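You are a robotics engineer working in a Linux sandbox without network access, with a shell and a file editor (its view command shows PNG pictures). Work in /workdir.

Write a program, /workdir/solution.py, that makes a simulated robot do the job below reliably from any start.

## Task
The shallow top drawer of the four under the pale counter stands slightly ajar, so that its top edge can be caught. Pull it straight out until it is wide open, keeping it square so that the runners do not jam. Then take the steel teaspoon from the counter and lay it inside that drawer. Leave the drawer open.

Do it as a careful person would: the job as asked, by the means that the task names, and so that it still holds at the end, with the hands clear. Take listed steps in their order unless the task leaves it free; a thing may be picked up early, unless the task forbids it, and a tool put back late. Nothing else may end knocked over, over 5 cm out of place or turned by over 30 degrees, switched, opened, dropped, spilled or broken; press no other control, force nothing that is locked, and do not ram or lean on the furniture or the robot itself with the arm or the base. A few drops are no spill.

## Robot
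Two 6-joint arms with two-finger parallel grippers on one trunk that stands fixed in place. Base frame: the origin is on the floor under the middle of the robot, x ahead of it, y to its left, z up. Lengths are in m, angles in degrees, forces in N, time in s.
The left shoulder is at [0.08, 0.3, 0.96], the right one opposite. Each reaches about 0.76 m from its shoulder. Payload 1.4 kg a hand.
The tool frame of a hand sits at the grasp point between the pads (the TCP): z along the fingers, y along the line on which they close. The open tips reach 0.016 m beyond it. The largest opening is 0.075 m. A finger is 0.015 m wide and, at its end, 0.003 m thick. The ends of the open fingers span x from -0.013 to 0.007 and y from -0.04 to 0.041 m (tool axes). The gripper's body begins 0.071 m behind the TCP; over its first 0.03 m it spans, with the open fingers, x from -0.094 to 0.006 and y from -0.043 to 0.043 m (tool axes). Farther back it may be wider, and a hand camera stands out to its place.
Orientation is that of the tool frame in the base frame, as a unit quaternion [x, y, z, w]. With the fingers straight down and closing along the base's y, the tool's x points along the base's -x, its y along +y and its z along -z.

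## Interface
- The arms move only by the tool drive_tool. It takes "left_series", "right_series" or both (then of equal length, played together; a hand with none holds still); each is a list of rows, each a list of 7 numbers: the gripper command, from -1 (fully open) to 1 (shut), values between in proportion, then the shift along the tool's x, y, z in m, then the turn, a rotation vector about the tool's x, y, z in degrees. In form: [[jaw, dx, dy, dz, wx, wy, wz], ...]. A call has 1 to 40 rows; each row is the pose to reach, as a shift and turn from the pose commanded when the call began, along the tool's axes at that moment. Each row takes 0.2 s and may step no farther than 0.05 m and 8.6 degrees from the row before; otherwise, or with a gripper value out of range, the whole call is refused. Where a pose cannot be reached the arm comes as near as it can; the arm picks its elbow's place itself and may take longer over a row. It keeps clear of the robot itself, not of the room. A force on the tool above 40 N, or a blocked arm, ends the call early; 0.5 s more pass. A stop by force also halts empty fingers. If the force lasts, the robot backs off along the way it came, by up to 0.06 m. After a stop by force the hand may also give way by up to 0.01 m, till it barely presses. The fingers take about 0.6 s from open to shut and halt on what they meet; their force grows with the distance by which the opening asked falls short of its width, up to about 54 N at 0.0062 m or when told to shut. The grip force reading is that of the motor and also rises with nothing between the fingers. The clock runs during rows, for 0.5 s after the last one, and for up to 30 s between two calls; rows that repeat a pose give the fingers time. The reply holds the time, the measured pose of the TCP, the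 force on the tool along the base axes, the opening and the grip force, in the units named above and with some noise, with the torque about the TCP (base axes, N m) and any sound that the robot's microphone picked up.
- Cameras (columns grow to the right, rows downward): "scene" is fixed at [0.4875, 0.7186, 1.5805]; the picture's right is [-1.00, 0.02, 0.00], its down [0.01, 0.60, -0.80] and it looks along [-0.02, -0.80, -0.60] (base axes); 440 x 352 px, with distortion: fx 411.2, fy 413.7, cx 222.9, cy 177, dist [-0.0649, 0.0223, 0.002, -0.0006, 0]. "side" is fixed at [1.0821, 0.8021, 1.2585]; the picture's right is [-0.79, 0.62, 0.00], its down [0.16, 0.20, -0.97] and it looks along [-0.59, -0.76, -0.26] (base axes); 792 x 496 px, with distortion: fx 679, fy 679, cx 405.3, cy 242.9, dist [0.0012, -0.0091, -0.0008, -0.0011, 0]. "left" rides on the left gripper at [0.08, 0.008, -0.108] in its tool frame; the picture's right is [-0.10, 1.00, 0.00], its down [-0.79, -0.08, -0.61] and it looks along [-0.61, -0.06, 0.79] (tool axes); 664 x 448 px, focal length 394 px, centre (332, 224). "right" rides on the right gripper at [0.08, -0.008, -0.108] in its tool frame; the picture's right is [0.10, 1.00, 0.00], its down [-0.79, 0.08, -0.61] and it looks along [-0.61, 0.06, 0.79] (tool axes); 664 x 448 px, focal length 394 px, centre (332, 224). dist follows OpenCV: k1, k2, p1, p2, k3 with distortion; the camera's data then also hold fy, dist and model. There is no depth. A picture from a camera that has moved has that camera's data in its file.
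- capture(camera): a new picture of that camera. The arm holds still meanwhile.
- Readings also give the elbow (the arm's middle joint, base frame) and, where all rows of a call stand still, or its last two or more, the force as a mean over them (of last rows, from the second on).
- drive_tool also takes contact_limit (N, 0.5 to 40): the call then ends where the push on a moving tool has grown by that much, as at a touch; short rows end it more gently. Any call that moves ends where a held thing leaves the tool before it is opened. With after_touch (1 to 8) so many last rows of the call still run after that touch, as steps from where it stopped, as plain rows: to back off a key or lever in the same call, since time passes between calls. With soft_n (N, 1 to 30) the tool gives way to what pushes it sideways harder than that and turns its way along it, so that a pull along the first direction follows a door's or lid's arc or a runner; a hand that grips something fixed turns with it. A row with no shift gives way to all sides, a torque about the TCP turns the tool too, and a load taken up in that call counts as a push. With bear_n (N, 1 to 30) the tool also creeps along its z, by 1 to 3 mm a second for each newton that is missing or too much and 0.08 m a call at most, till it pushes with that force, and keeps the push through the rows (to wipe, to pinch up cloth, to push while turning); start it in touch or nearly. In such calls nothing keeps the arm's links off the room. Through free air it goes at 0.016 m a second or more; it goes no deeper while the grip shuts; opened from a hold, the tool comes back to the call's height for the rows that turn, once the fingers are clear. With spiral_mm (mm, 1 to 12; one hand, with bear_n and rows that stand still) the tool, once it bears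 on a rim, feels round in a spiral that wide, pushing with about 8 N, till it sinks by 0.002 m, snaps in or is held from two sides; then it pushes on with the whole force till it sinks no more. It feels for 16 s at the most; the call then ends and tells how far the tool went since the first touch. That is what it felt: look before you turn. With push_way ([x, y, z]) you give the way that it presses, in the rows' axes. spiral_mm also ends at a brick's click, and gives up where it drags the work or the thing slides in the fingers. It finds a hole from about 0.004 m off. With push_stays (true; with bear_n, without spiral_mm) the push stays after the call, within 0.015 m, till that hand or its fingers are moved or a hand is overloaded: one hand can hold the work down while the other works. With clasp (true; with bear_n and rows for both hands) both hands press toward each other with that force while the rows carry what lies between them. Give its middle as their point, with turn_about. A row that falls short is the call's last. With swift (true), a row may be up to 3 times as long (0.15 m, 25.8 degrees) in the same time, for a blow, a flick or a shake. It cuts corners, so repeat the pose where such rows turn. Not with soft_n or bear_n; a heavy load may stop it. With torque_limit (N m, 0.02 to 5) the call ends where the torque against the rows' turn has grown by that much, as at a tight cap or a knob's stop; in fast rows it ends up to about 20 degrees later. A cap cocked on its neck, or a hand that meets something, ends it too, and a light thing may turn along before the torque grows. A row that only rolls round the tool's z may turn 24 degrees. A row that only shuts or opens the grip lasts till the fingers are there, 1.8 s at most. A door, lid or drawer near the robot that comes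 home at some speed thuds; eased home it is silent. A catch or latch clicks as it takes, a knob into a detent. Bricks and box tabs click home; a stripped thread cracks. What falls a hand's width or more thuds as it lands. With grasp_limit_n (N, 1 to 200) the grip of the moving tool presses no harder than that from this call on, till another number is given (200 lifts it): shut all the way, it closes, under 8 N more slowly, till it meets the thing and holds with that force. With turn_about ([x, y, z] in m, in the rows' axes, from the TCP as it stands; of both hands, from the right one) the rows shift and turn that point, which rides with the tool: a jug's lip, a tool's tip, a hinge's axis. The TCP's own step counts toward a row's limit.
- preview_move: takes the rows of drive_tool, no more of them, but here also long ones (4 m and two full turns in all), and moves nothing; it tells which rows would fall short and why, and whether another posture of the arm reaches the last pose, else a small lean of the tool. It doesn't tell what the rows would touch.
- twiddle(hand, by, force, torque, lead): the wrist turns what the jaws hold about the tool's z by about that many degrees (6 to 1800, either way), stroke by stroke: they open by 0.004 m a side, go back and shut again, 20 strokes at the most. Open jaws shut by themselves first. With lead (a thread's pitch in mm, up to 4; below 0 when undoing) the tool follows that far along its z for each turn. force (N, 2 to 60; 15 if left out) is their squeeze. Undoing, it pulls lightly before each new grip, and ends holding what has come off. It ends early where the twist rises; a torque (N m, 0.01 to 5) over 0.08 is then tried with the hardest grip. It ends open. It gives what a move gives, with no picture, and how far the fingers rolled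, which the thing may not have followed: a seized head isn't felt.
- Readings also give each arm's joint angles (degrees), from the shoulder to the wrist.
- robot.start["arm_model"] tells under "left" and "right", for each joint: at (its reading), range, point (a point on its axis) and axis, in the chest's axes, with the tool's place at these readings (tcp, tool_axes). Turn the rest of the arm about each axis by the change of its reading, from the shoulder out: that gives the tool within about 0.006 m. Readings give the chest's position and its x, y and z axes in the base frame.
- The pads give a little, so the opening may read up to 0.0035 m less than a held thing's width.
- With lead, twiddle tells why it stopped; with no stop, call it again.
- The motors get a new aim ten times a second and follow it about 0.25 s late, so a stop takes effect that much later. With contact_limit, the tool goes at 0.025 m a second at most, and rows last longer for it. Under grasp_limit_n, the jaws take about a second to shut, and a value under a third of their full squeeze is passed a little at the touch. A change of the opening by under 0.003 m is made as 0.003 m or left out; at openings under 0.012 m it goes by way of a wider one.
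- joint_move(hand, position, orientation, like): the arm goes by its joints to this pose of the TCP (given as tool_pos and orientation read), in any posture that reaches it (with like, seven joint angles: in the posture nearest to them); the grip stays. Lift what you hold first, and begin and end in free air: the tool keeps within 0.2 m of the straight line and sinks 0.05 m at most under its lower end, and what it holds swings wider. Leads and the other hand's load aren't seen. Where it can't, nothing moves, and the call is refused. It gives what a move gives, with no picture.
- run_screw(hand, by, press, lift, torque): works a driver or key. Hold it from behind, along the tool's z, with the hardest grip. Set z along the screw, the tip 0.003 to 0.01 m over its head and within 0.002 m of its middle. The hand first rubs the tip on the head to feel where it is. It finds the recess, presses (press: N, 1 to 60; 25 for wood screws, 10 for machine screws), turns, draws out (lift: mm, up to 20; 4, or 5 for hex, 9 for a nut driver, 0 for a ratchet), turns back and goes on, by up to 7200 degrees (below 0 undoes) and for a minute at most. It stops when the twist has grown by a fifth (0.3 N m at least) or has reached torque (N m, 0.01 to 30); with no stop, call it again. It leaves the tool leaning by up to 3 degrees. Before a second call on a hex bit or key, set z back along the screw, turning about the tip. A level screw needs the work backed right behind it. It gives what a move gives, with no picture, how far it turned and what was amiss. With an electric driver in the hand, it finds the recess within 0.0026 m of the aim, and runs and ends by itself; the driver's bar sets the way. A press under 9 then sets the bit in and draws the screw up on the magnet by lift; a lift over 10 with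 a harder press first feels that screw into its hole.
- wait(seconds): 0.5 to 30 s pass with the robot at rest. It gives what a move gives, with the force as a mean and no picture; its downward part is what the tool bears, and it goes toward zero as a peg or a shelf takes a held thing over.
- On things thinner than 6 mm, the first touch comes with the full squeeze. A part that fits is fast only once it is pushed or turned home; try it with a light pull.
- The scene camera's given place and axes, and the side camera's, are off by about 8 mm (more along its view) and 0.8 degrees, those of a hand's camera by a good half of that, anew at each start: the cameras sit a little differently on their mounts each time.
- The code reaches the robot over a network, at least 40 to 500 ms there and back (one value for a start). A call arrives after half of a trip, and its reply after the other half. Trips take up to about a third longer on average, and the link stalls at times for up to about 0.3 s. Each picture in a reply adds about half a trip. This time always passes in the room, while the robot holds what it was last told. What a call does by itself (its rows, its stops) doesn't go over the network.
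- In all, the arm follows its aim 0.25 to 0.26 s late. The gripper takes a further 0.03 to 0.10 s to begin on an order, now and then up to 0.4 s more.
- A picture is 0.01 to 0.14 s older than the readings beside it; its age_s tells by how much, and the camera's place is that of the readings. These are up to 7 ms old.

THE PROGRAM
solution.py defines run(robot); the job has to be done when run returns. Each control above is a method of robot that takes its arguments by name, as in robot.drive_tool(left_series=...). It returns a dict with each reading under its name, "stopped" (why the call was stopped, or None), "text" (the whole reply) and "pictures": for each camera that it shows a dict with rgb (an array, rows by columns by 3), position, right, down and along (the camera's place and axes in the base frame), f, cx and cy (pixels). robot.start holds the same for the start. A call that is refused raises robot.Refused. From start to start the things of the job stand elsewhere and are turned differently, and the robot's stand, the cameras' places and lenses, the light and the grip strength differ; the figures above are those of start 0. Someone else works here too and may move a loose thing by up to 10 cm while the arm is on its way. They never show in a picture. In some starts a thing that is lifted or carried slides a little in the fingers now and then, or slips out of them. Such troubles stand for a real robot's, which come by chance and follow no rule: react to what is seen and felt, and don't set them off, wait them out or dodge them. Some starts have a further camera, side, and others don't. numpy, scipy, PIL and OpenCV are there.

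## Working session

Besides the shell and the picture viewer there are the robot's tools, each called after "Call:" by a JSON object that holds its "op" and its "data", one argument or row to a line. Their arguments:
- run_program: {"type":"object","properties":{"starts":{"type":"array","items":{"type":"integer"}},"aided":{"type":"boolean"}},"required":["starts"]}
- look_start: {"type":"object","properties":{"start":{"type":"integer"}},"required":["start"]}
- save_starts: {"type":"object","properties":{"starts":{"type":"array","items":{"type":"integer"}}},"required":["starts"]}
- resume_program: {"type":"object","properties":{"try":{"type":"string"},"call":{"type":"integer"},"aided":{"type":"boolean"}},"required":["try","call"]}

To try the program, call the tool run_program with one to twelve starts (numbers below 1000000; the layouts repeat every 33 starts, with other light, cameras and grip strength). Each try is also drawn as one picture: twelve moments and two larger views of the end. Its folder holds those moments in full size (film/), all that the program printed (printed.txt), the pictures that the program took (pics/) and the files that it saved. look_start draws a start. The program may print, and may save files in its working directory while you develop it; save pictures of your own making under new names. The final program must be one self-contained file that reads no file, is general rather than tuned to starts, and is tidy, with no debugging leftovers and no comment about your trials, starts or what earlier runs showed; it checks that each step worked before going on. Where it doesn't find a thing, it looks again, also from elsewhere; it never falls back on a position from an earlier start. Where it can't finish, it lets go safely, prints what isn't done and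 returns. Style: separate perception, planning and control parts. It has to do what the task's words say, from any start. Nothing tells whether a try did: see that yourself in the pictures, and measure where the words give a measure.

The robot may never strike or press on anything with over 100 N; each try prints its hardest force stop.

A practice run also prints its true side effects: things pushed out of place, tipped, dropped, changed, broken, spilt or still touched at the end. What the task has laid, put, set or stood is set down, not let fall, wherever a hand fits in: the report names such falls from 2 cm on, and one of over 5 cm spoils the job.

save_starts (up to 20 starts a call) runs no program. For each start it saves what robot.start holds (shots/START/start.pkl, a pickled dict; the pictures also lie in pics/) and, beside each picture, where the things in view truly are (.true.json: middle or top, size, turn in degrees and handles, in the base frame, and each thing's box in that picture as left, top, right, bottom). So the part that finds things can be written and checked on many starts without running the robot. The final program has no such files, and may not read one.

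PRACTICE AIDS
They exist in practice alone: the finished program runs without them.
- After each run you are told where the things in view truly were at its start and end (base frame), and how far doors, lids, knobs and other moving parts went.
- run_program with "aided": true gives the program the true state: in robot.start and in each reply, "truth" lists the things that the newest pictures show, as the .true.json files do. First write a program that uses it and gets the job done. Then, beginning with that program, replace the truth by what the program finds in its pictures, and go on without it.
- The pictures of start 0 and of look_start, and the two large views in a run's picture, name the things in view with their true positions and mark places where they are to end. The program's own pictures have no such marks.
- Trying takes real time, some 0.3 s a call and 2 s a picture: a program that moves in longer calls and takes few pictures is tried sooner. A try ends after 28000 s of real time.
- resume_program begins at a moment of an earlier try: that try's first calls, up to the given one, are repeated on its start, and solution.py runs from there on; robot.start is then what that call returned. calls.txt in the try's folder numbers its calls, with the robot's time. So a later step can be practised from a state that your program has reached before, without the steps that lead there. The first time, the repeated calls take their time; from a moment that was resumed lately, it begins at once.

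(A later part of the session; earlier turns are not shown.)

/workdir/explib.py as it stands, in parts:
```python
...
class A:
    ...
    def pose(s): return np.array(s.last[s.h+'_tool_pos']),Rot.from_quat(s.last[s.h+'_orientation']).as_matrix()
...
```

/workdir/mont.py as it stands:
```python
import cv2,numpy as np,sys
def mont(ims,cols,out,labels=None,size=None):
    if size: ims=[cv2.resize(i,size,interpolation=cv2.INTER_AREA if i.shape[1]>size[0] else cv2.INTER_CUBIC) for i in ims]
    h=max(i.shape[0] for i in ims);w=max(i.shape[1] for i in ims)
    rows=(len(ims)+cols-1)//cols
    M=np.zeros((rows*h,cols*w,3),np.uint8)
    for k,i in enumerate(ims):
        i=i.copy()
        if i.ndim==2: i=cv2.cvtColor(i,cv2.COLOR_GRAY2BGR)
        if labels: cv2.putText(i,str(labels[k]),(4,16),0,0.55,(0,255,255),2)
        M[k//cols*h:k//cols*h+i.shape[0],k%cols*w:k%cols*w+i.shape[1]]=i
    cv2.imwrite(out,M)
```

View /workdir/runs/003_start0/film.png

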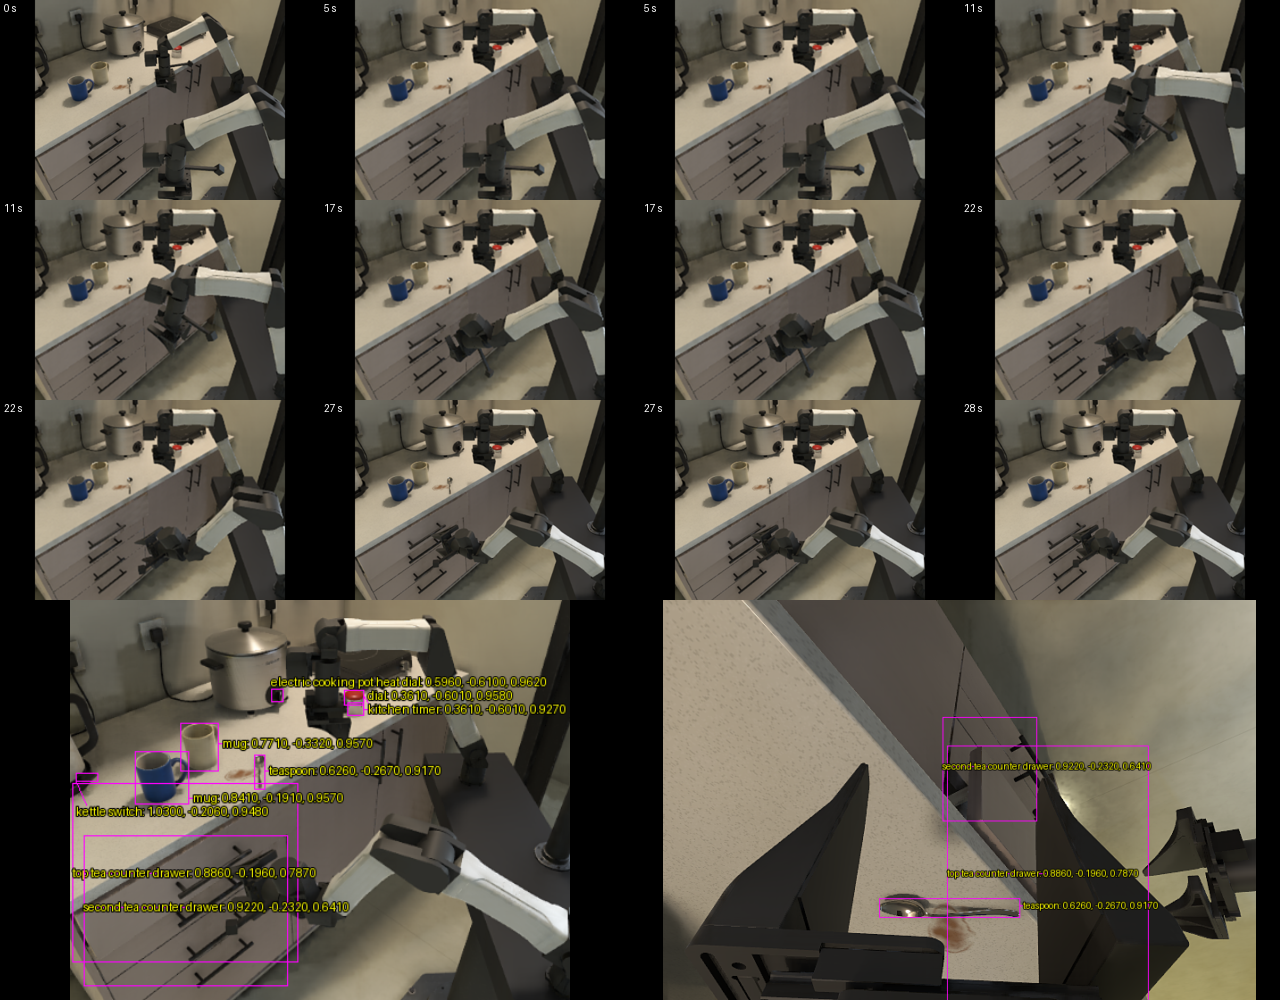

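```bash
cd /workdir; python3 -c "
from mont import *
n=['012_left','015_left','017_left','020_left','022_left','025_left']
import glob
fs=sorted(glob.glob('runs/003_start0/pics/*left.png'))[2:]
mont([cv2.imread(f) for f in fs],3,'v/a.png',[f[-12:-4] for f in fs])
"
```

```text
(no output)
```

View /workdir/v/a.png

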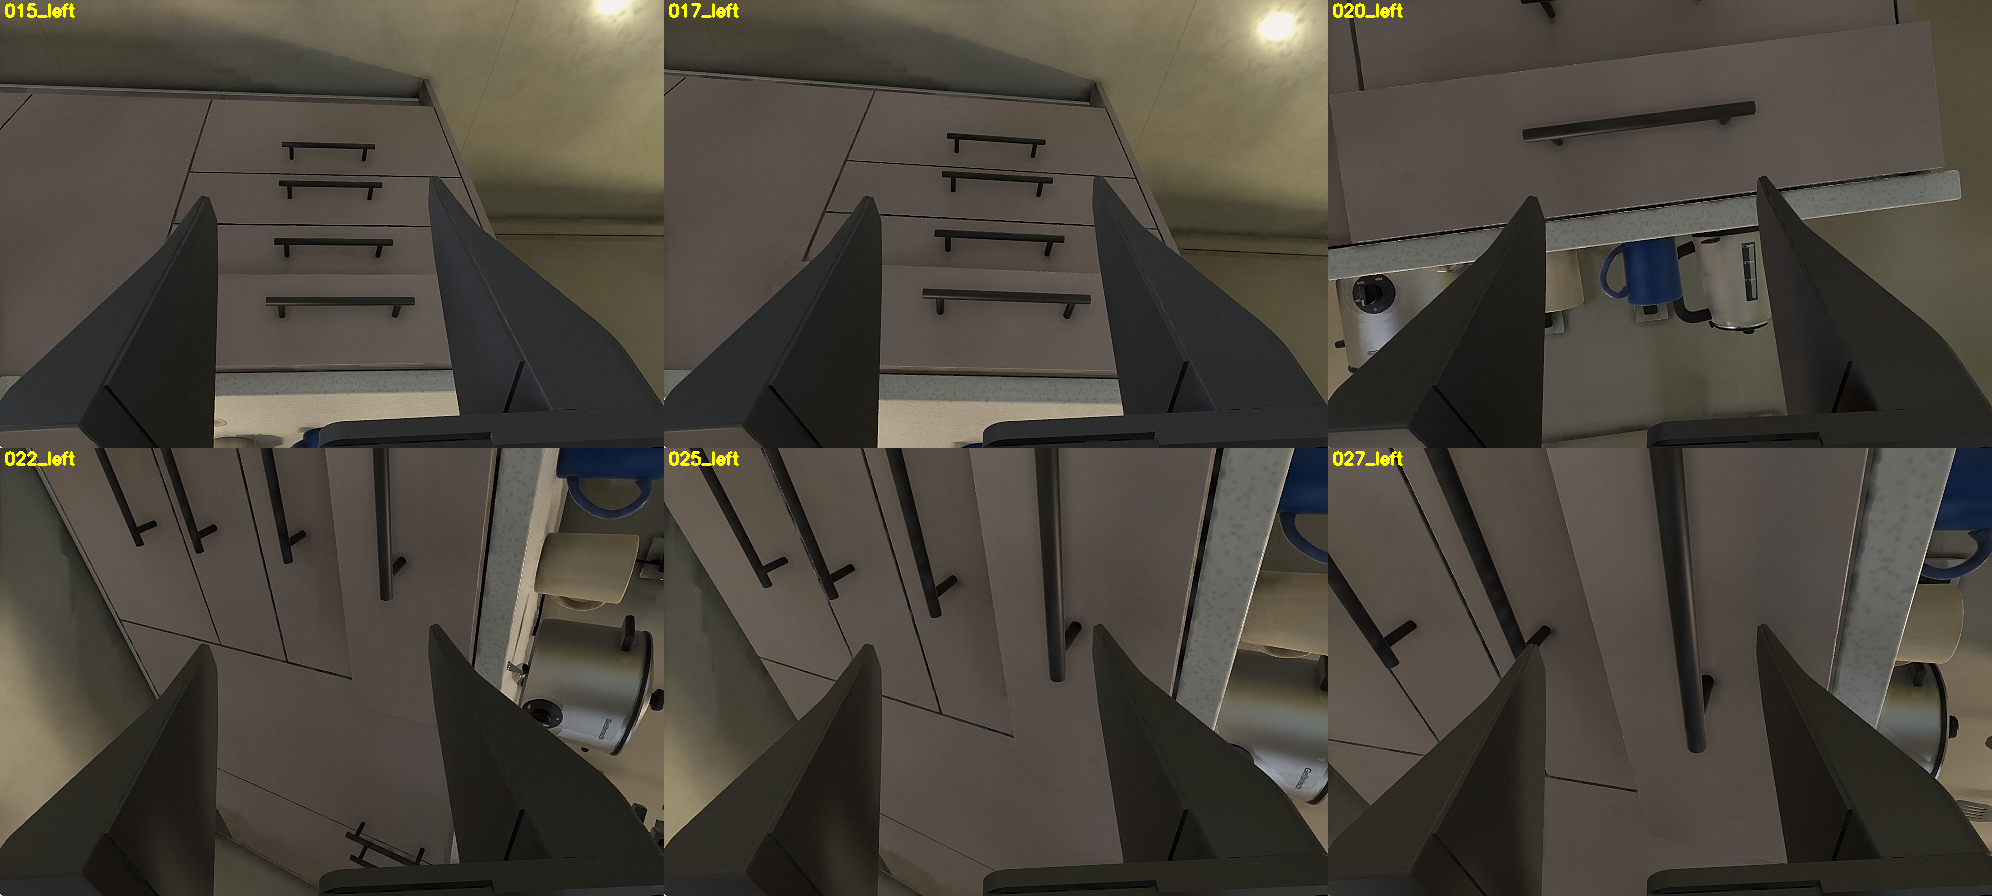

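```bash
cd /workdir; cat > cam.py <<'E'
import numpy as np,cv2,json
class Cam:
    def __init__(s,p):
        s.c=np.array(p['position'],float); M=np.array([p['right'],p['down'],p['along']],float)
        a,_,b=np.linalg.svd(M); s.M=a@b
        s.K=np.array([[p['f'],0,p['cx']],[0,p.get('fy',p['f']),p['cy']],[0,0,1.]]); s.d=np.array(p.get('dist',[0]*5),float)
        s.img=p.get('rgb')
    def proj(s,P):
        P=np.atleast_2d(P); q=(P-s.c)@s.M.T
        return cv2.projectPoints(q,np.zeros(3),np.zeros(3),s.K,s.d)[0][:,0]
    def ray(s,px):
        n=cv2.undistortPoints(np.array(px,float).reshape(-1,1,2),s.K,s.d)[:,0]
        r=np.c_[n,np.ones(len(n))]@s.M
        return r/np.linalg.norm(r,axis=1,keepdims=True)
def load(f):
    p=json.load(open(f+'.json')); p['rgb']=cv2.imread(f+'.png')[...,::-1]; return Cam(p)
def zoom(img,x0,y0,x1,y1,k=4,gain=1.0,step=10):
    z=cv2.resize(np.clip(img[y0:y1,x0:x1]*gain,0,255).astype(np.uint8),None,fx=k,fy=k,interpolation=cv2.INTER_CUBIC)[...,::-1].copy()
    for x in range((x0+step-1)//step*step,x1,step):
        X=int((x-x0+.5)*k); cv2.line(z,(X,0),(X,6),(0,255,255),1)
        if x%(2*step)==0: cv2.putText(z,str(x),(X-12,18),0,.35,(0,255,255),1)
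    for y in range((y0+step-1)//step*step,y1,step):
        Y=int((y-y0+.5)*k); cv2.line(z,(0,Y),(6,Y),(0,255,255),1)
        if y%(2*step)==0: cv2.putText(z,str(y),(8,Y+4),0,.35,(0,255,255),1)
    return z
E
python3 - <<'E'
import sys; sys.path.insert(0,'/workdir')
from cam import *; from mont import *
import pickle
h=np.array([.713,-.023,.805])
for n in ['015','017','020','022','025','027']:
    c=load(f'/workdir/runs/003_start0/pics/{n}_left'); print(n,c.proj(h),c.c)
c=load('/workdir/runs/003_start0/pics/017_left')
cv2.imwrite('/workdir/v/a.png',zoom(c.img,110,60,530,430,3,1.7))
L=pickle.load(open('/workdir/runs/003_start0/log.pkl','rb'))
for t,r in L: print(t,list(r.keys())[:8],[ (x['name'],x.get('box')) for x in r['truth'] if 'box' in x])
print({k:v for k,v in L[-3][1]['pictures']['left'].items() if k!='rgb'})
E
```

```text
015 [[340.05256024 293.75482875]] [0.3449 0.2616 1.094 ]
017 [[343.17649094 288.79455843]] [0.3903 0.2092 1.0843]
020 [[315.02966305 113.46236899]] [0.4612 0.2226 0.887 ]
022 [[383.6349755   36.45023628]] [0.5467 0.2526 0.9389]
025 [[387.82155607  86.96376548]] [0.6184 0.1852 0.8927]
027 [[355.82612291 136.03559099]] [0.6535 0.1488 0.8455]
start ['stopped', 'text', 't', 'left_tool_pos', 'left_orientation', 'left_ft_force', 'left_wrist_torque', 'left_opening'] []
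r0 ['stopped', 'text', 'taken', 'truth', 'pictures'] []
r1 ['stopped', 'text', 'taken', 'truth', 'pictures'] []
r2 ['stopped', 'text', 'taken', 'truth', 'pictures'] []
r3 ['stopped', 'text', 'taken', 'truth', 'pictures'] []
l0 ['stopped', 'text', 'taken', 'truth', 'pictures'] []
l1 ['stopped', 'text', 'taken', 'truth', 'pictures'] []
l2 ['stopped', 'text', 'taken', 'truth', 'pictures'] []
l3 ['stopped', 'text', 'taken', 'truth', 'pictures'] []
l4 ['stopped', 'text', 'taken', 'truth', 'pictures'] []
l5 ['stopped', 'text', 'taken', 'truth', 'pictures'] []
l6 ['stopped', 'text', 'taken', 'truth', 'pictures'] []
scene ['stopped', 'text', 'taken', 'truth', 'pictures'] []
side ['stopped', 'text', 'taken', 'truth', 'pictures'] []
{'position': array([0.6535, 0.1488, 0.8455]), 'right': array([ 0.1167, -0.2501,  0.9611]), 'down': array([-0.9881, -0.1269,  0.087 ]), 'along': array([ 0.1002, -0.9599, -0.2618]), 'f': 394.0, 'cx': 332.0, 'cy': 224.0, 'age_s': 0.048}
```

View /workdir/v/a.png

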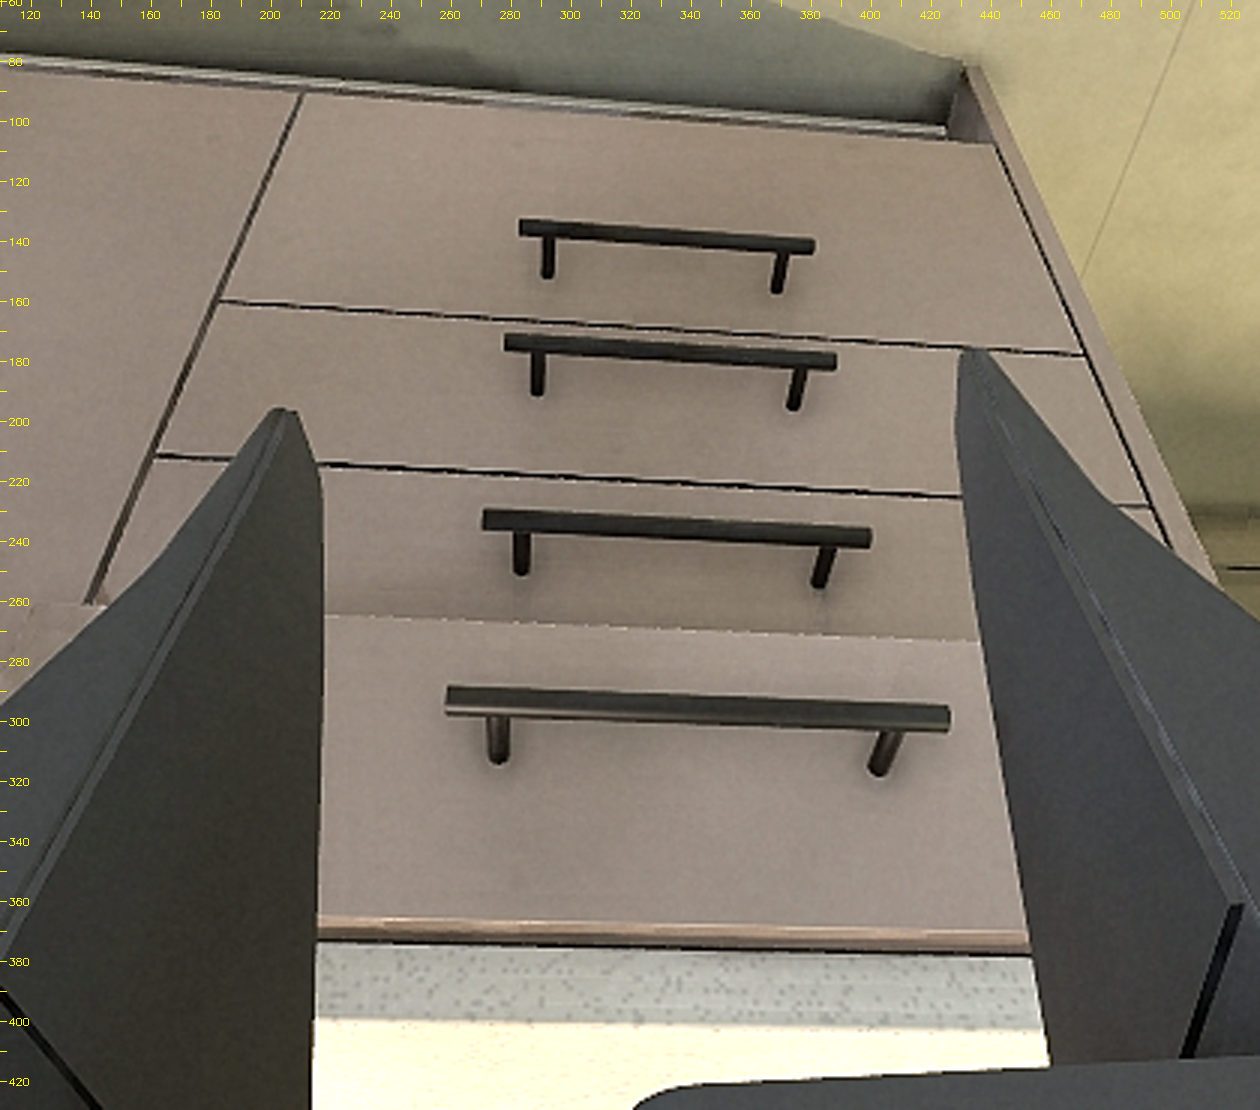

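```bash
cd /workdir; python3 - <<'E'
import pickle,numpy as np
from mont import *
for s in range(0,33,3):
    d=pickle.load(open(f'shots/{s}/start.pkl','rb'))
    print(s,[(k,p['rgb'].shape[:2],p['f'],p['cx'],p['cy'],'dist' in p) for k,p in d['pictures'].items() if k in('left','right')],np.round(d['pictures']['side']['position'],2))
mont([cv2.imread(f'shots/{s}/pics/000_left.png') for s in (1,2,5,8,12,15,20,24,31)],3,'v/a.png',(1,2,5,8,12,15,20,24,31),size=(498,336))
E
```

```text
0 [('right', (448, 664), 394.0, 332.0, 224.0, False), ('left', (448, 664), 394.0, 332.0, 224.0, False)] [1.08 0.8  1.26]
3 [('right', (448, 664), 394.0, 332.0, 224.0, False), ('left', (448, 664), 394.0, 332.0, 224.0, False)] [1.58 0.78 1.43]
6 [('right', (448, 664), 394.0, 332.0, 224.0, False), ('left', (448, 664), 394.0, 332.0, 224.0, False)] [1.27 0.69 1.16]
9 [('right', (448, 664), 394.0, 332.0, 224.0, False), ('left', (448, 664), 394.0, 332.0, 224.0, False)] [1.33 0.55 1.38]
12 [('right', (448, 664), 394.0, 332.0, 224.0, False), ('left', (448, 664), 394.0, 332.0, 224.0, False)] [0.83 0.88 1.31]
15 [('right', (448, 664), 394.0, 332.0, 224.0, False), ('left', (448, 664), 394.0, 332.0, 224.0, False)] [1.54 0.8  1.39]
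18 [('right', (448, 664), 394.0, 332.0, 224.0, False), ('left', (448, 664), 394.0, 332.0, 224.0, False)] [1.4  0.55 1.14]
21 [('right', (448, 664), 394.0, 332.0, 224.0, False), ('left', (448, 664), 394.0, 332.0, 224.0, False)] [1.98 1.03 1.27]
24 [('right', (448, 664), 394.0, 332.0, 224.0, False), ('left', (448, 664), 394.0, 332.0, 224.0, False)] [1.38 0.5  1.36]
27 [('right', (448, 664), 394.0, 332.0, 224.0, False), ('left', (448, 664), 394.0, 332.0, 224.0, False)] [1.07 0.78 1.27]
30 [('right', (448, 664), 394.0, 332.0, 224.0, False), ('left', (448, 664), 394.0, 332.0, 224.0, False)] [1.3 0.5 1.4]
```

View /workdir/v/a.png

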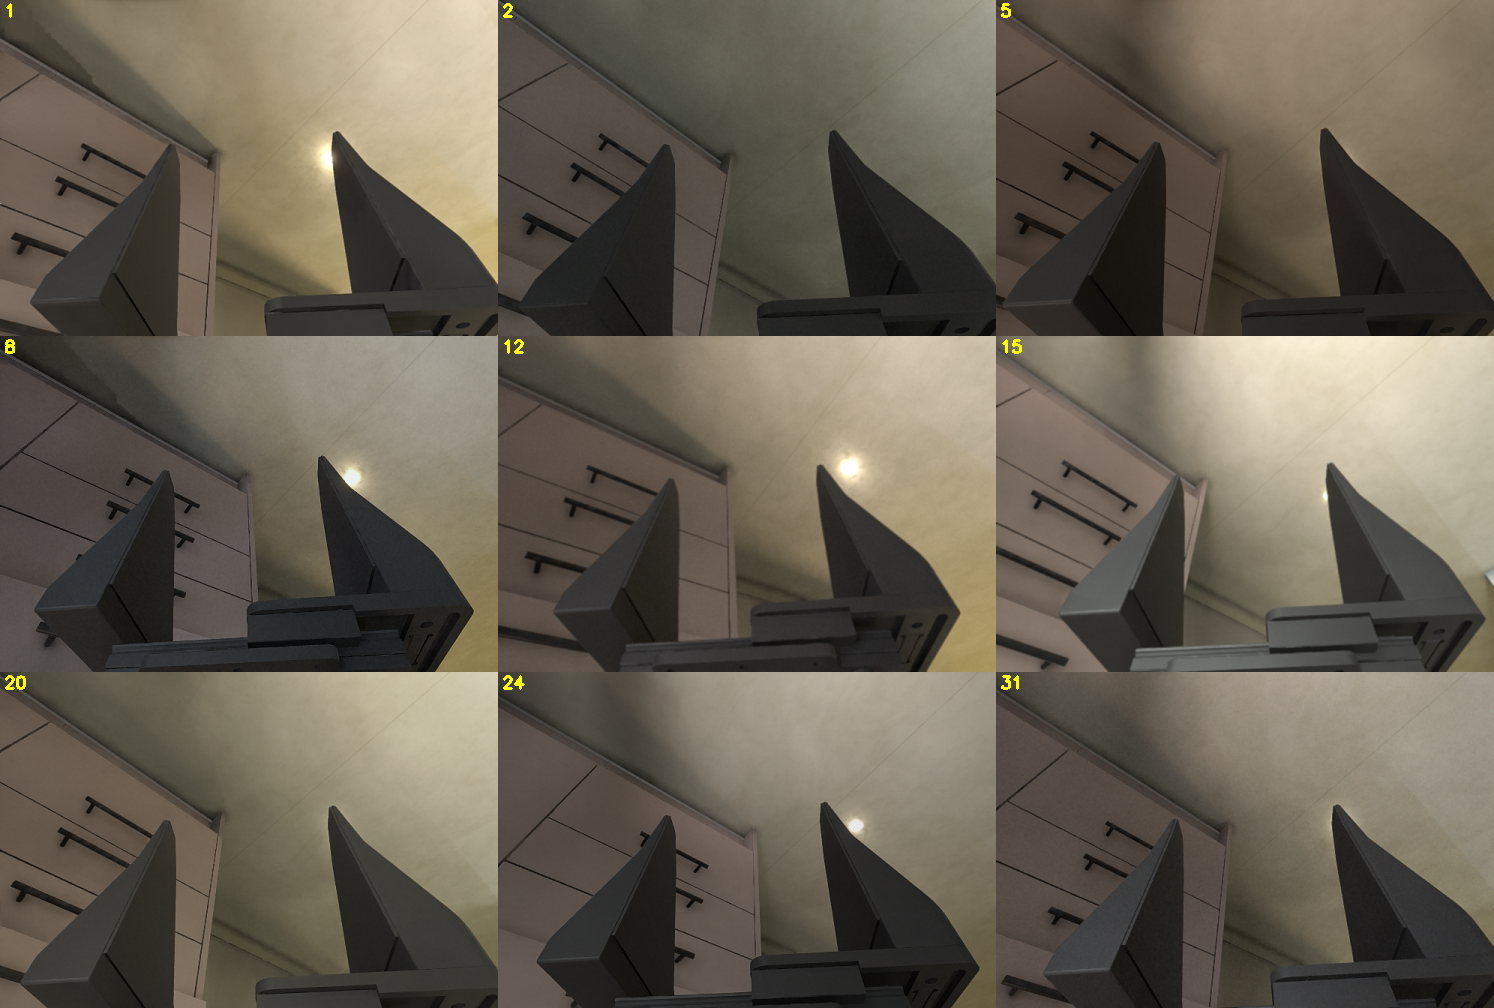

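```bash
cd /workdir; mkdir -p src; cat > src/a_geom.py <<'E'
import cv2
import numpy as np
from scipy import ndimage
from scipy.optimize import least_squares
from scipy.spatial.transform import Rotation

UP = np.array([0.0, 0.0, 1.0])
HANDS = ("left", "right")


# ======================================================================
# Geometry
# ======================================================================

def unit(v):
    v = np.asarray(v, float)
    return v / np.linalg.norm(v, axis=-1, keepdims=True)


def turn(axis, degrees):
    """Rotation matrix about an axis; a stack of them for an array of angles."""
    return Rotation.from_rotvec(np.multiply.outer(np.radians(degrees), unit(axis))).as_matrix()


def heading(degrees):
    a = np.radians(degrees)
    return np.stack([np.cos(a), np.sin(a), np.zeros_like(a)], -1)


def azimuth(v):
    return np.degrees(np.arctan2(v[..., 1], v[..., 0]))


def wrap(degrees):
    return (degrees + 180.0) % 360.0 - 180.0


def grid(*axes):
    return [a.ravel() for a in np.meshgrid(*axes, indexing="ij")]


def tool_axes(toward, tilt, bank=0.0, roll=0.0):
    """Tool orientation: fingers down, then raised by `tilt` toward an azimuth,
    banked about that azimuth and rolled about the fingers."""
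    down = np.diag([-1.0, 1.0, -1.0])
    return turn(UP, toward) @ turn([1, 0, 0], bank) @ turn([0, -1, 0], tilt) @ down @ turn(UP, roll)


class Pose:
    """A rigid placement: position p and rotation matrix R."""

    def __init__(self, p=(0.0, 0.0, 0.0), R=np.eye(3)):
        self.p, self.R = np.array(p, float), np.array(R, float)

    def __matmul__(self, other):
        return Pose(self.p + self.R @ other.p, self.R @ other.R)

    def inverse(self):
        return Pose(-self.R.T @ self.p, self.R.T)

    def to_world(self, points):
        return np.asarray(points, float) @ self.R.T + self.p

    def to_local(self, points):
        return (np.asarray(points, float) - self.p) @ self.R

    def shifted(self, by):
        return Pose(self.p + by, self.R)

    def nudged(self, x):
        """Shifted by x[:3] and turned about its own origin by the rotation vector x[3:6]."""
        return Pose(self.p + x[:3], Rotation.from_rotvec(x[3:6]).as_matrix() @ self.R)

    def angle_to(self, other):
        return np.degrees(Rotation.from_matrix(self.R.T @ other.R).magnitude())

    def toward(self, other, share):
        w = Rotation.from_matrix(other.R @ self.R.T).as_rotvec()
        return self.nudged(np.r_[other.p - self.p, w] * share)


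class Kinematics:
    """Forward and closed-form inverse kinematics of one arm, from the robot's arm model."""

    LIVE = [0, 1, 3, 4, 5, 6]
    UPRIGHT = np.array([0.0, 0.0, 90.0, 0.0, 90.0, 0.0])

    def __init__(self, model, chest):
        self.at = np.array(model["at"], float)[self.LIVE]
        self.range = np.array(model["range"], float)[self.LIVE]
        self.points = chest.to_world(np.array(model["point"], float)[self.LIVE])
        self.axes = unit(np.array(model["axis"], float)[self.LIVE] @ chest.R.T)
        self.tool = chest @ Pose(model["tcp"], Rotation.from_matrix(np.transpose(model["tool_axes"])).as_matrix())
        self.upright, points, axes = self.chain(self.UPRIGHT)
        self.base = points[0]
        self.signs = np.sign([axes[0, 2], axes[4, 2], axes[5, 0]])
        wrist = np.array([points[4, 0], points[0, 1], points[5, 2]])
        self.wrist_in_tool = self.upright.to_local(wrist)
        planar = [complex(p[0] - self.base[0], p[2]) for p in (points[1], points[2], points[3], wrist)]
        self.shoulder = planar[0]
        self.upper_arm, self.forearm, self.knuckle = np.diff(planar)

    def chain(self, q):
        motion, points, axes = Pose(), [], []
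        for point, axis, angle in zip(self.points, self.axes, q - self.at):
            points.append(motion.to_world(point))
            axes.append(motion.R @ axis)
            R = turn(axis, angle)
            motion = motion @ Pose(point - R @ point, R)
        return motion @ self.tool, np.array(points), np.array(axes)

    def forward(self, q):
        return self.chain(q)[0]

    def inverse(self, p, R):
        """Elbow-up joint angles for stacked poses, and their slack in degrees (below 0: out of reach)."""
        R = np.reshape(R, (-1, 3, 3))
        wrist = np.reshape(p, (-1, 3)) + R @ self.wrist_in_tool
        radial = wrist - self.base
        yaw = azimuth(radial)
        M = turn(UP, -yaw) @ R @ self.upright.R.T
        pitch = np.arctan2(-M[:, 2, 0], M[:, 0, 0])
        swing = np.degrees(np.arcsin(np.clip(M[:, 1, 0], -1, 1)))
        roll = np.degrees(np.arctan2(-M[:, 1, 2], M[:, 1, 1]))
        span = np.hypot(radial[:, 0], radial[:, 1]) + 1j * wrist[:, 2] - self.knuckle * np.exp(-1j * pitch) - self.shoulder
        a, b = abs(self.upper_arm), abs(self.forearm)
        cosine = (abs(span) ** 2 - a * a - b * b) / (2 * a * b)
        bend = np.arccos(np.clip(cosine, -1, 1))
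        lift = np.angle(self.upper_arm) - np.angle(span) + np.angle(a + b * np.exp(-1j * bend))
        elbow = bend + np.angle(self.forearm / self.upper_arm)
        q = self.UPRIGHT + np.stack([self.signs[0] * yaw, np.degrees(lift), np.degrees(elbow),
                                     wrap(np.degrees(pitch - lift - elbow)),
                                     self.signs[1] * swing, self.signs[2] * roll], 1)
        slack = np.minimum(q - self.range[:, 0], self.range[:, 1] - q).min(1) - 4.0
        spare_reach = (a + b - abs(span) - 0.002) * 1000.0
        return q, np.minimum(slack, spare_reach)

    def slack(self, pose):
        return self.inverse(pose.p, pose.R)[1][0]
E
cat > t1.py <<'E'
exec(open('src/a_geom.py').read())
import pickle,json
np.set_printoptions(precision=3,suppress=True,linewidth=170)
d=pickle.load(open('shots/0/start.pkl','rb'))
K={h:Kinematics(d['arm_model'][h],Pose(d['chest position'])) for h in HANDS}
for h in K:
    for q in ([10,30,80,20,60,50],[-30,60,40,-50,120,-100]):
        P=K[h].forward(np.array(q,float)); print(K[h].inverse(P.p,P.R))
print(tool_axes(0,30),K['left'].wrist_in_tool)
U=heading(135.);V=heading(45.)
for h in ([.749,.012,.805],[.749,.083,.805],[.713,-.023,.805],[.678,.012,.805],[.607,.012,.805]):
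  for side in (-90,90):
    print(h,side)
    for pitch in (0,10,20,30,40):
        row=[]
        for psi in (-20,-10,0,10,20,30,40):
            R=tool_axes(-45,90-pitch,0,side); R=R@turn([0,1,0],psi*np.sign(side))
            q,s=K['left'].inverse(np.array(h)-U*0.003,R); row.append(s[0])
        print('  pitch',pitch,np.round(row),azimuth(R[:,2]).round())
E
python3 t1.py
```

```text
(array([[10.001, 29.995, 80.01 , 19.998, 60.004, 50.002]]), array([54.004]))
(array([[ -29.998,   59.996,   39.997,  -49.991,  119.992, -100.003]]), array([11.481]))
(array([[ 9.998, 30.002, 79.992, 20.001, 60.001, 50.006]]), array([54.001]))
(array([[-30.006,  60.003,  40.001, -49.993, 119.999, -99.997]]), array([11.477]))
[[-0.866  0.     0.5  ]
 [ 0.     1.     0.   ]
 [-0.5    0.    -0.866]] [-0.044  0.    -0.166]
[0.749, 0.012, 0.805] -90
  pitch 0 [-84. -58. -35. -16.  -3.   5.   6.] -5.0
  pitch 10 [-78. -51. -28.  -9.   5.  13.  13.] -5.0
  pitch 20 [-85. -56. -32. -12.   3.  11.  12.] -3.0
  pitch 30 [-101.  -71.  -45.  -25.   -9.   -0.    2.] -1.0
  pitch 40 [-123.  -93.  -67.  -46.  -30.  -20.  -16.] 3.0
[0.749, 0.012, 0.805] 90
  pitch 0 [-17.  -3.   5.   6.   1. -10. -26.] -5.0
  pitch 10 [ -9.   5.  13.  14.   8.  -4. -21.] -5.0
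  pitch 20 [-15.   1.   9.  11.   7.  -5. -22.] -3.0
  pitch 30 [-32. -14.  -4.  -0.  -4. -13. -29.] -1.0
  pitch 40 [-57. -38. -26. -21. -22. -29. -41.] 3.0
[0.749, 0.083, 0.805] -90
  pitch 0 [-75. -48. -23.  -2.  14.  24.  24.] -5.0
  pitch 10 [-70. -41. -16.   6.  22.  29.  29.] -5.0
  pitch 20 [-78. -47. -19.   3.  21.  32.  33.] -3.0
  pitch 30 [-95. -62. -33.  -9.   9.  22.  28.] -1.0
  pitch 40 [-117.  -83.  -54.  -30.  -10.    4.   12.] 3.0
[0.749, 0.083, 0.805] 90
  pitch 0 [-3. 14. 24. 24. 24. 20.  6.] -5.0
  pitch 10 [ 5. 16. 18. 19. 20. 20. 12.] -5.0
  pitch 20 [-2. 10. 13. 14. 16. 17. 12.] -3.0
  pitch 30 [-20.   2.   8.  10.  12.  13.   6.] -1.0
  pitch 40 [-45. -21.  -5.   5.   8.   4.  -6.] 3.0
[0.713, -0.023, 0.805] -90
  pitch 0 [-57. -32. -11.   6.  18.  23.  22.] -5.0
  pitch 10 [-51. -25.  -3.  14.  26.  27.  27.] -5.0
  pitch 20 [-57. -29.  -6.  12.  24.  30.  29.] -3.0
  pitch 30 [-72. -43. -20.  -1.  12.  18.  18.] -1.0
  pitch 40 [-93. -65. -42. -23. -10.  -2.  -0.] 3.0
[0.713, -0.023, 0.805] 90
  pitch 0 [  6.  18.  23.  23.  15.   2. -16.] -5.0
  pitch 10 [ 14.  19.  20.  21.  22.   9. -11.] -5.0
  pitch 20 [  9.  15.  17.  18.  19.   7. -12.] -3.0
  pitch 30 [ -7.   8.  14.  16.  10.  -2. -19.] -1.0
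  pitch 40 [-32. -16.  -7.  -4.  -8. -18. -32.] 3.0
[0.678, 0.012, 0.805] -90
  pitch 0 [-17.   9.  24.  24.  21.  19.  19.] -5.0
  pitch 10 [-10.  16.  30.  29.  28.  28.  27.] -5.0
  pitch 20 [-15.  13.  35.  33.  32.  31.  31.] -3.0
  pitch 30 [-31.  -1.  24.  37.  36.  34.  33.] -1.0
  pitch 40 [-53. -23.   2.  22.  36.  37.  36.] 3.0
[0.678, 0.012, 0.805] 90
  pitch 0 [24. 21. 19. 19. 21. 24. 24.] -5.0
  pitch 10 [17. 19. 20. 21. 21. 22. 22.] -5.0
  pitch 20 [11. 14. 16. 18. 19. 20. 20.] -3.0
  pitch 30 [ 6. 10. 13. 15. 17. 18. 18.] -1.0
  pitch 40 [ 3.  8. 11. 13. 15. 16. 17.] 3.0
[0.607, 0.012, 0.805] -90
  pitch 0 [24. 17. 12.  8.  5.  4.  5.] -5.0
  pitch 10 [32. 30. 27. 22. 19. 17. 17.] -5.0
  pitch 20 [35. 36. 34. 32. 31. 30. 29.] -3.0
  pitch 30 [39. 41. 38. 36. 34. 33. 32.] -1.0
  pitch 40 [18. 45. 41. 39. 37. 35. 34.] 3.0
[0.607, 0.012, 0.805] 90
  pitch 0 [ 8.  5.  4.  5.  7. 10. 15.] -5.0
  pitch 10 [18. 20. 19. 18. 20. 22. 23.] -5.0
  pitch 20 [13. 16. 18. 19. 20. 21. 22.] -3.0
  pitch 30 [ 9. 12. 15. 17. 19. 20. 21.] -1.0
  pitch 40 [ 6. 10. 13. 16. 17. 19. 20.] 3.0
```

```bash
cd /workdir; cat > src/x_arm.py <<'E'
import pickle
np.set_printoptions(precision=4,suppress=True,linewidth=170)
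LOG=[]
class Arm:
    def __init__(s,robot,hand):
        s.robot,s.hand,s.reply=robot,hand,robot.start
        s.kin=Kinematics(robot.start['arm_model'][hand],Pose(robot.start['chest position']))
        s.jaw=-1.0
    def read(s,k): return s.reply[s.hand+'_'+k]
    @property
    def pose(s): return Pose(s.read('tool_pos'),Rotation.from_quat(s.read('orientation')).as_matrix())
    def play(s,poses,tag='',jaws=None,**kw):
        o=s.pose
        for i in range(0,len(poses),40):
            rows=[]
            for k,P in enumerate(poses[i:i+40]):
                d=o.inverse()@P
                rows.append([float(s.jaw if jaws is None else jaws[i+k]),*map(float,d.p),*map(float,np.degrees(Rotation.from_matrix(d.R).as_rotvec()))])
            s.reply=s.robot.drive_tool(**{s.hand+'_series':rows},**kw); o=P
            if s.reply['stopped']: break
        if jaws is not None: s.jaw=jaws[-1]
        m=s.pose;P=poses[-1]
        extra={k:v for k,v in s.reply.items() if not(k.startswith(('left_','right_','chest')) or k in('text','t','truth','pictures','stopped') or 'joints allow' in k)}
        print(s.hand[0],tag,'t',s.reply['t'],'at',m.p,'err',((m.p-P.p)*1e3).round(1),np.degrees(Rotation.from_matrix(m.R@P.R.T).as_rotvec()).round(1),'F',s.read('ft_force'),'op',s.read('opening'),s.read('grasp_force'),s.reply['stopped'],extra or '')
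    def line(s,P,tag='',step=.03,ang=6,hold=0,**kw):
        o=s.pose;n=int(max(1,np.ceil(np.linalg.norm(P.p-o.p)/step),np.ceil(o.angle_to(P)/ang)))
        s.play([o.toward(P,k/n) for k in range(1,n+1)]+[P]*hold,tag,**kw)
    def shift(s,d,tag='',**kw): s.line(s.pose.shifted(np.array(d)),tag,**kw)
    def swing(s,P,tag=''):
        o=s.pose;q0=s.kin.inverse(o.p,o.R)[0][0];q1,sl=s.kin.inverse(P.p,P.R);q1=q1[0]
        if sl[0]<0: print('UNREACHABLE',tag,sl,q1); return False
        fine=[s.kin.forward(q0+(q1-q0)*k) for k in np.linspace(0,1,21)]
        n=int(np.ceil(20*max(max(np.linalg.norm(a.p-b.p)/.035,a.angle_to(b)/7) for a,b in zip(fine,fine[1:]))))+1
        s.play([s.kin.forward(q0+(q1-q0)*k/n) for k in range(1,n+1)],tag); return True
    def grip(s,opening,tag='grip',n=2,**kw):
        s.jaw=float(np.clip(1-2*opening/.075,-1,1)); s.play([s.pose]*n,tag,**kw)
    def shot(s,tag,cam=None):
        r=s.robot.capture(camera=cam or s.hand); LOG.append(dict(tag=tag,hand=s.hand,pic=r['pictures'][cam or s.hand],truth=r.get('truth'),tool=(s.pose.p,s.pose.R),opening=s.read('opening'),q=s.read('joint angles')))
        with open('log.pkl','wb') as f: pickle.dump(LOG,f)
        return r
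def truth(r,name):
    t=[x for x in r['truth'] if x['name']==name]
    return t[0] if t else None
U=heading(135.);V=heading(45.)
E
cat > e2.py <<'E'
def run(robot):
    L=Arm(robot,'left');R=Arm(robot,'right')
    h=np.array(truth(robot.start,'top tea counter drawer')['handles'][0]); sp=truth(robot.start,'teaspoon')
    R.shift([0,0,.09]); R.swing(Pose([.33,-.3,1.12],tool_axes(0,30))); R.shot('r_over0')
    R.swing(Pose([.42,-.3,1.15],tool_axes(0,35))); R.shot('r_over1')
    L.swing(Pose([.40,.22,1.05],tool_axes(-30,25))); L.shot('survey')
    G=Pose(h-U*.004,tool_axes(-45,78,0,90))
    L.swing(G.shifted(-G.R[:,2]*.2),'far'); L.shot('far')
    L.line(G.shifted(-G.R[:,2]*.10),'mid'); L.shot('mid')
    L.line(G.shifted(-G.R[:,2]*.05),'near'); L.shot('near')
    L.line(G,'at',step=.015); L.shot('at')
    L.grip(0); L.shot('gripped')
    for k in range(5):
        L.shift(U*.05,'pull',step=.0125,soft_n=6); r=L.shot('pull'); print(truth(r,'top tea counter drawer'))
    L.grip(.075); L.shot('open'); L.shift(-L.pose.R[:,2]*.05,'back')
    h=np.array(truth(L.shot('back'),'top tea counter drawer')['handles'][0])
    L.shift(UP*.13)
    T=Pose(h-U*.055+UP*.045,tool_axes(45,0,15,0))
    print(L.kin.inverse(T.p,T.R))
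    T=Pose(h-U*.055+UP*.045,tool_axes(-45,20,0,90))
    print(L.kin.inverse(T.p,T.R))
    L.swing(Pose(h+UP*.25+U*.02,tool_axes(-35,20))); L.shot('over')
    L.swing(T.shifted(UP*.08)); L.shot('above')
    L.shot('scene','scene');L.shot('side','side')
    R.swing(Pose([.42,-.15,1.10],tool_axes(25,25))); R.shot('r_drawer')
    c=np.array(sp['centre'])
    for az,t,z,back in ((0,30,.1,.08),(0,30,.05,.06),(0,40,.03,.05)):
        R.swing(Pose(c+UP*z-heading(az)*back,tool_axes(az,t))); R.shot('spoon')
E
cat src/a_geom.py src/x_arm.py e2.py > solution.py
```

```text
(no output)
```

Call:
{"op": "run_program", "data": {
  "starts": [0],
  "aided": true
}}

```text
start 0: the program ran to its end; ended at 57 s after 45 calls; force stops 0; side effects: none; picture: runs/004_start0/film.png
truly, at the start (base frame, m): top tea counter drawer middle [0.886, -0.196, 0.787], slid to 0.05 (shut 0.0, open 0.475); teaspoon middle [0.626, -0.267, 0.917], turned -86.0 degrees; kitchen timer middle [0.361, -0.601, 0.927], turned -135.0 degrees; dial middle [0.361, -0.601, 0.958], turned to 0.0 degrees (shut 0.0, open 355.0); electric cooking pot heat dial middle [0.596, -0.61, 0.962], turned to 210.0 degrees (shut 210.0, open 0.0); mug middle [0.771, -0.332, 0.957], turned -115.0 degrees; left tea counter cupboard door middle [0.42, -0.454, 0.515], turned to 0.0 degrees (shut 0.0, open 94.0)
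truly, at the end (base frame, m): top tea counter drawer middle [0.712, -0.022, 0.787], slid to 0.2965 (shut 0.0, open 0.475); teaspoon middle [0.626, -0.267, 0.917], turned -86.0 degrees; top tea counter drawer inside top [0.759, -0.069, 0.768], turned -135.0 degrees; mug middle [0.771, -0.332, 0.957], turned -115.0 degrees; mug middle [0.841, -0.191, 0.957], turned -155.0 degrees; electric cooking pot heat dial middle [0.596, -0.61, 0.962], turned to 210.0 degrees (shut 210.0, open 0.0); kitchen timer middle [0.361, -0.601, 0.927], turned -135.0 degrees; dial middle [0.361, -0.601, 0.958], turned to 0.0 degrees (shut 0.0, open 355.0)
truly, parts that move: top tea counter drawer slides from 0 (shut) to 475 (open) mm: 50 at the start, 50 to 296.5 on the way, 296.5 at the end; dial turns from 0 (shut) to 355 (open) degrees: 0 at the start, 0 to 0 on the way, 0 at the end; electric cooking pot heat dial turns from 210 (shut) to 0 (open) degrees: 210 at the start, 210 to 210 on the way, 210 at the end; left tea counter cupboard door turns from 0 (shut) to 94 (open) degrees: 0 at the start, 0 to 0 on the way, 0 at the end; second tea counter drawer slides from 0 (shut) to 475 (open) mm: 0 at the start, 0 to 0 on the way, 0 at the end; kettle switch turns from 0 (shut) to 14 (open) degrees: 0 at the start, 0 to 0 on the way, 0 at the end; third tea counter drawer slides from 0 (shut) to 475 (open) mm: 0 at the start, 0 to 0 on the way, 0 at the end
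axis': [-0.71, 0.71, 0.0], 'now': 0.0964, 'shut_open': [0.0, 0.475]}
l pull t 27.4 at [0.6497 0.0426 0.8058] err [-0.3  1.2 -1.2] [ 0.2  0.3 -0. ] F [7.9, -3.4, -0.5] op 0.011 54.1 None 
{'name': 'top tea counter drawer', 'centre': [0.818, -0.127, 0.787], 'handles': [[0.645, 0.046, 0.805]], 'moves': 'slides', 'axis': [-0.71, 0.71, 0.0], 'now': 0.1474, 'shut_open': [0.0, 0.475]}
l pull t 30.0 at [0.6154 0.078  0.8048] err [ 1.1  0.  -1. ] [0.3 0.3 0.2] F [7.1, -2.3, 0.4] op 0.011 53.5 None 
{'name': 'top tea counter drawer', 'centre': [0.783, -0.093, 0.787], 'handles': [[0.61, 0.08, 0.805]], 'moves': 'slides', 'axis': [-0.71, 0.71, 0.0], 'now': 0.1963, 'shut_open': [0.0, 0.475]}
l pull t 32.4 at [0.5798 0.1146 0.8041] err [-0.2  1.2 -0.7] [0.4 0.1 0.2] F [4.7, -2.1, 0.7] op 0.011 54.0 None 
{'name': 'top tea counter drawer', 'centre': [0.747, -0.057, 0.787], 'handles': [[0.574, 0.116, 0.805]], 'moves': 'slides', 'axis': [-0.71, 0.71, 0.0], 'now': 0.2469, 'shut_open': [0.0, 0.475]}
l pull t 35.0 at [0.5447 0.1506 0.8031] err [ 0.3  0.6 -1. ] [0.4 0.2 0.1] F [5.9, -2.8, -0.7] op 0.011 54.1 None 
{'name': 'top tea counter drawer', 'centre': [0.712, -0.022, 0.787], 'handles': [[0.539, 0.151, 0.805]], 'moves': 'slides', 'axis': [-0.71, 0.71, 0.0], 'now': 0.2965, 'shut_open': [0.0, 0.475]}
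l grip t 37.6 at [0.5448 0.1505 0.8028] err [ 0.1 -0.1 -0.3] [-0.1  0.   0.1] F [-0.7, -0.5, 0.2] op 0.0748 0.0 None 
l back t 39.5 at [0.5041 0.1829 0.807 ] err [-5.6 -1.5 -6.5] [ 0.4  1.2 -0.8] F [2.1, -1.8, -5.0] op 0.0748 0.1 None 
l  t 41.9 at [0.5019 0.1845 0.9374] err [-2.2  1.6  0.4] [ 0.  -0.1  0.1] F [-0.7, -2.6, -5.2] op 0.0748 0.1 None 
(array([[ 17.9154,  78.5529,  13.7455, 101.1175,  96.7739,  63.7108]]), array([-104.1411]))
(array([[  21.8283,   47.1088,   71.1322,   43.2599,   82.2592, -111.9118]]), array([2.0882]))
UNREACHABLE  [-28.043] [ 15.5716  51.6592  13.7455  95.6441  83.4665 -18.338 ]
l  t 45.6 at [0.5792 0.1122 0.941 ] err [ 1.3  0.2 11. ] [-0.5 -1.3 -0.2] F [-8.0, 3.3, -1.9] op 0.0748 0.1 None 
r  t 49.3 at [ 0.4181 -0.1505  1.1005] err [-1.9 -0.5  0.5] [-0.1  0.1 -0.2] F [-5.0, -2.3, -5.9] op 0.0751 0.2 None 
r  t 52.2 at [ 0.5455 -0.2632  1.0201] err [-0.5  3.8  3.1] [0.3 0.2 0.9] F [-10.5, -1.4, -5.8] op 0.0751 0.1 None 
r  t 54.2 at [ 0.5678 -0.2687  0.9696] err [ 1.8 -1.7  2.6] [-0.1 -0.5 -0.2] F [-1.9, 0.3, 0.7] op 0.0751 0.1 None 
r  t 56.3 at [ 0.5718 -0.267   0.9404] err [-4.2  0.  -6.6] [ 0.1  1.7 -0.1] F [4.9, 0.1, 2.7] op 0.0751 0.0 None
```

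```bash
cd /workdir; head -14 runs/004_start0/printed.txt | cut -c1-200; cat > showlog.py <<'E'
import pickle,sys
from mont import *
L=pickle.load(open(sys.argv[1]+'/log.pkl','rb'))
idx=eval(sys.argv[2]) if len(sys.argv)>2 else range(len(L))
cols=int(sys.argv[3]) if len(sys.argv)>3 else 3
k=float(sys.argv[4]) if len(sys.argv)>4 else 1
print([(i,l['tag']) for i,l in enumerate(L)])
mont([L[i]['pic']['rgb'][...,::-1] for i in idx],cols,'v/a.png',[f"{i} {L[i]['tag']}" for i in idx],size=(int(664*k),int(448*k)))
E
python3 showlog.py runs/004_start0 "[0,1,2,3,5,7,12,15,17,18,20,21]" 3 0.85
```

```text
r  t 1.3 at [ 0.3975 -0.2999  0.9702] err [-1.5  0.1 -4.8] [-0.  1. -0.] F [-3.3, -0.1, -2.4] op 0.0751 0.1 None 
r  t 3.5 at [ 0.3289 -0.3013  1.1236] err [-1.1 -1.3  3.6] [ 0.1 -0.5 -0.1] F [2.4, 1.1, 5.5] op 0.0751 0.1 None 
r  t 5.8 at [ 0.4194 -0.2987  1.1517] err [-0.6  1.3  1.7] [ 0.  -0.9 -0.1] F [-0.7, -0.2, -0.5] op 0.0751 0.0 None 
l  t 8.6 at [0.403  0.2209 1.0446] err [ 3.   0.9 -5.4] [0.5 0.6 0.6] F [1.2, 1.2, -3.4] op 0.0751 0.0 None 
l far t 13.8 at [0.5789 0.1108 0.8593] err [ 1.4 -1.7 12.7] [-0.8 -0.8  0.2] F [1.9, 0.1, 0.8] op 0.0751 0.0 None 
l mid t 16.0 at [0.6431 0.0431 0.8267] err [-3.6 -0.2  0.9] [ 0.  -0.5 -1.1] F [-6.7, 3.5, 5.7] op 0.0751 0.0 None 
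l near t 17.8 at [0.6805 0.0079 0.8159] err [-0.7 -0.9  0.5] [ 0.2 -0.2  0. ] F [-7.5, 3.3, 4.6] op 0.0751 0.1 None 
l at t 20.2 at [ 0.7172 -0.0265  0.8048] err [ 1.4 -0.7 -0.2] [-0.1  0.1  0.3] F [-12.6, 6.5, 5.4] op 0.0751 0.1 None 
l grip t 22.5 at [ 0.7179 -0.027   0.8071] err [ 0.7 -0.5  2.3] [-1.4  0.5  0.2] F [-8.6, 4.3, 4.3] op 0.011 54.0 None 
l pull t 25.0 at [0.6854 0.006  0.807 ] err [ 2.9 -2.4 -0.1] [-0.4 -0.3  0.2] F [10.5, -4.4, -0.4] op 0.011 54.6 None 
{'name': 'top tea counter drawer', 'centre': [0.854, -0.164, 0.787], 'handles': [[0.681, 0.009, 0.805]], 'moves': 'slides', 'axis': [-0.71, 0.71, 0.0], 'now': 0.0964, 'shut_open': [0.0, 0.475]}
l pull t 27.4 at [0.6497 0.0426 0.8058] err [-0.3  1.2 -1.2] [ 0.2  0.3 -0. ] F [7.9, -3.4, -0.5] op 0.011 54.1 None 
{'name': 'top tea counter drawer', 'centre': [0.818, -0.127, 0.787], 'handles': [[0.645, 0.046, 0.805]], 'moves': 'slides', 'axis': [-0.71, 0.71, 0.0], 'now': 0.1474, 'shut_open': [0.0, 0.475]}
l pull t 30.0 at [0.6154 0.078  0.8048] err [ 1.1  0.  -1. ] [0.3 0.3 0.2] F [7.1, -2.3, 0.4] op 0.011 53.5 None 
[(0, 'r_over0'), (1, 'r_over1'), (2, 'survey'), (3, 'far'), (4, 'mid'), (5, 'near'), (6, 'at'), (7, 'gripped'), (8, 'pull'), (9, 'pull'), (10, 'pull'), (11, 'pull'), (12, 'pull'), (13, 'open'), (14, 'back'), (15, 'over'), (16, 'above'), (17, 'scene'), (18, 'side'), (19, 'r_drawer'), (20, 'spoon'), (21, 'spoon'), (22, 'spoon')]
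```

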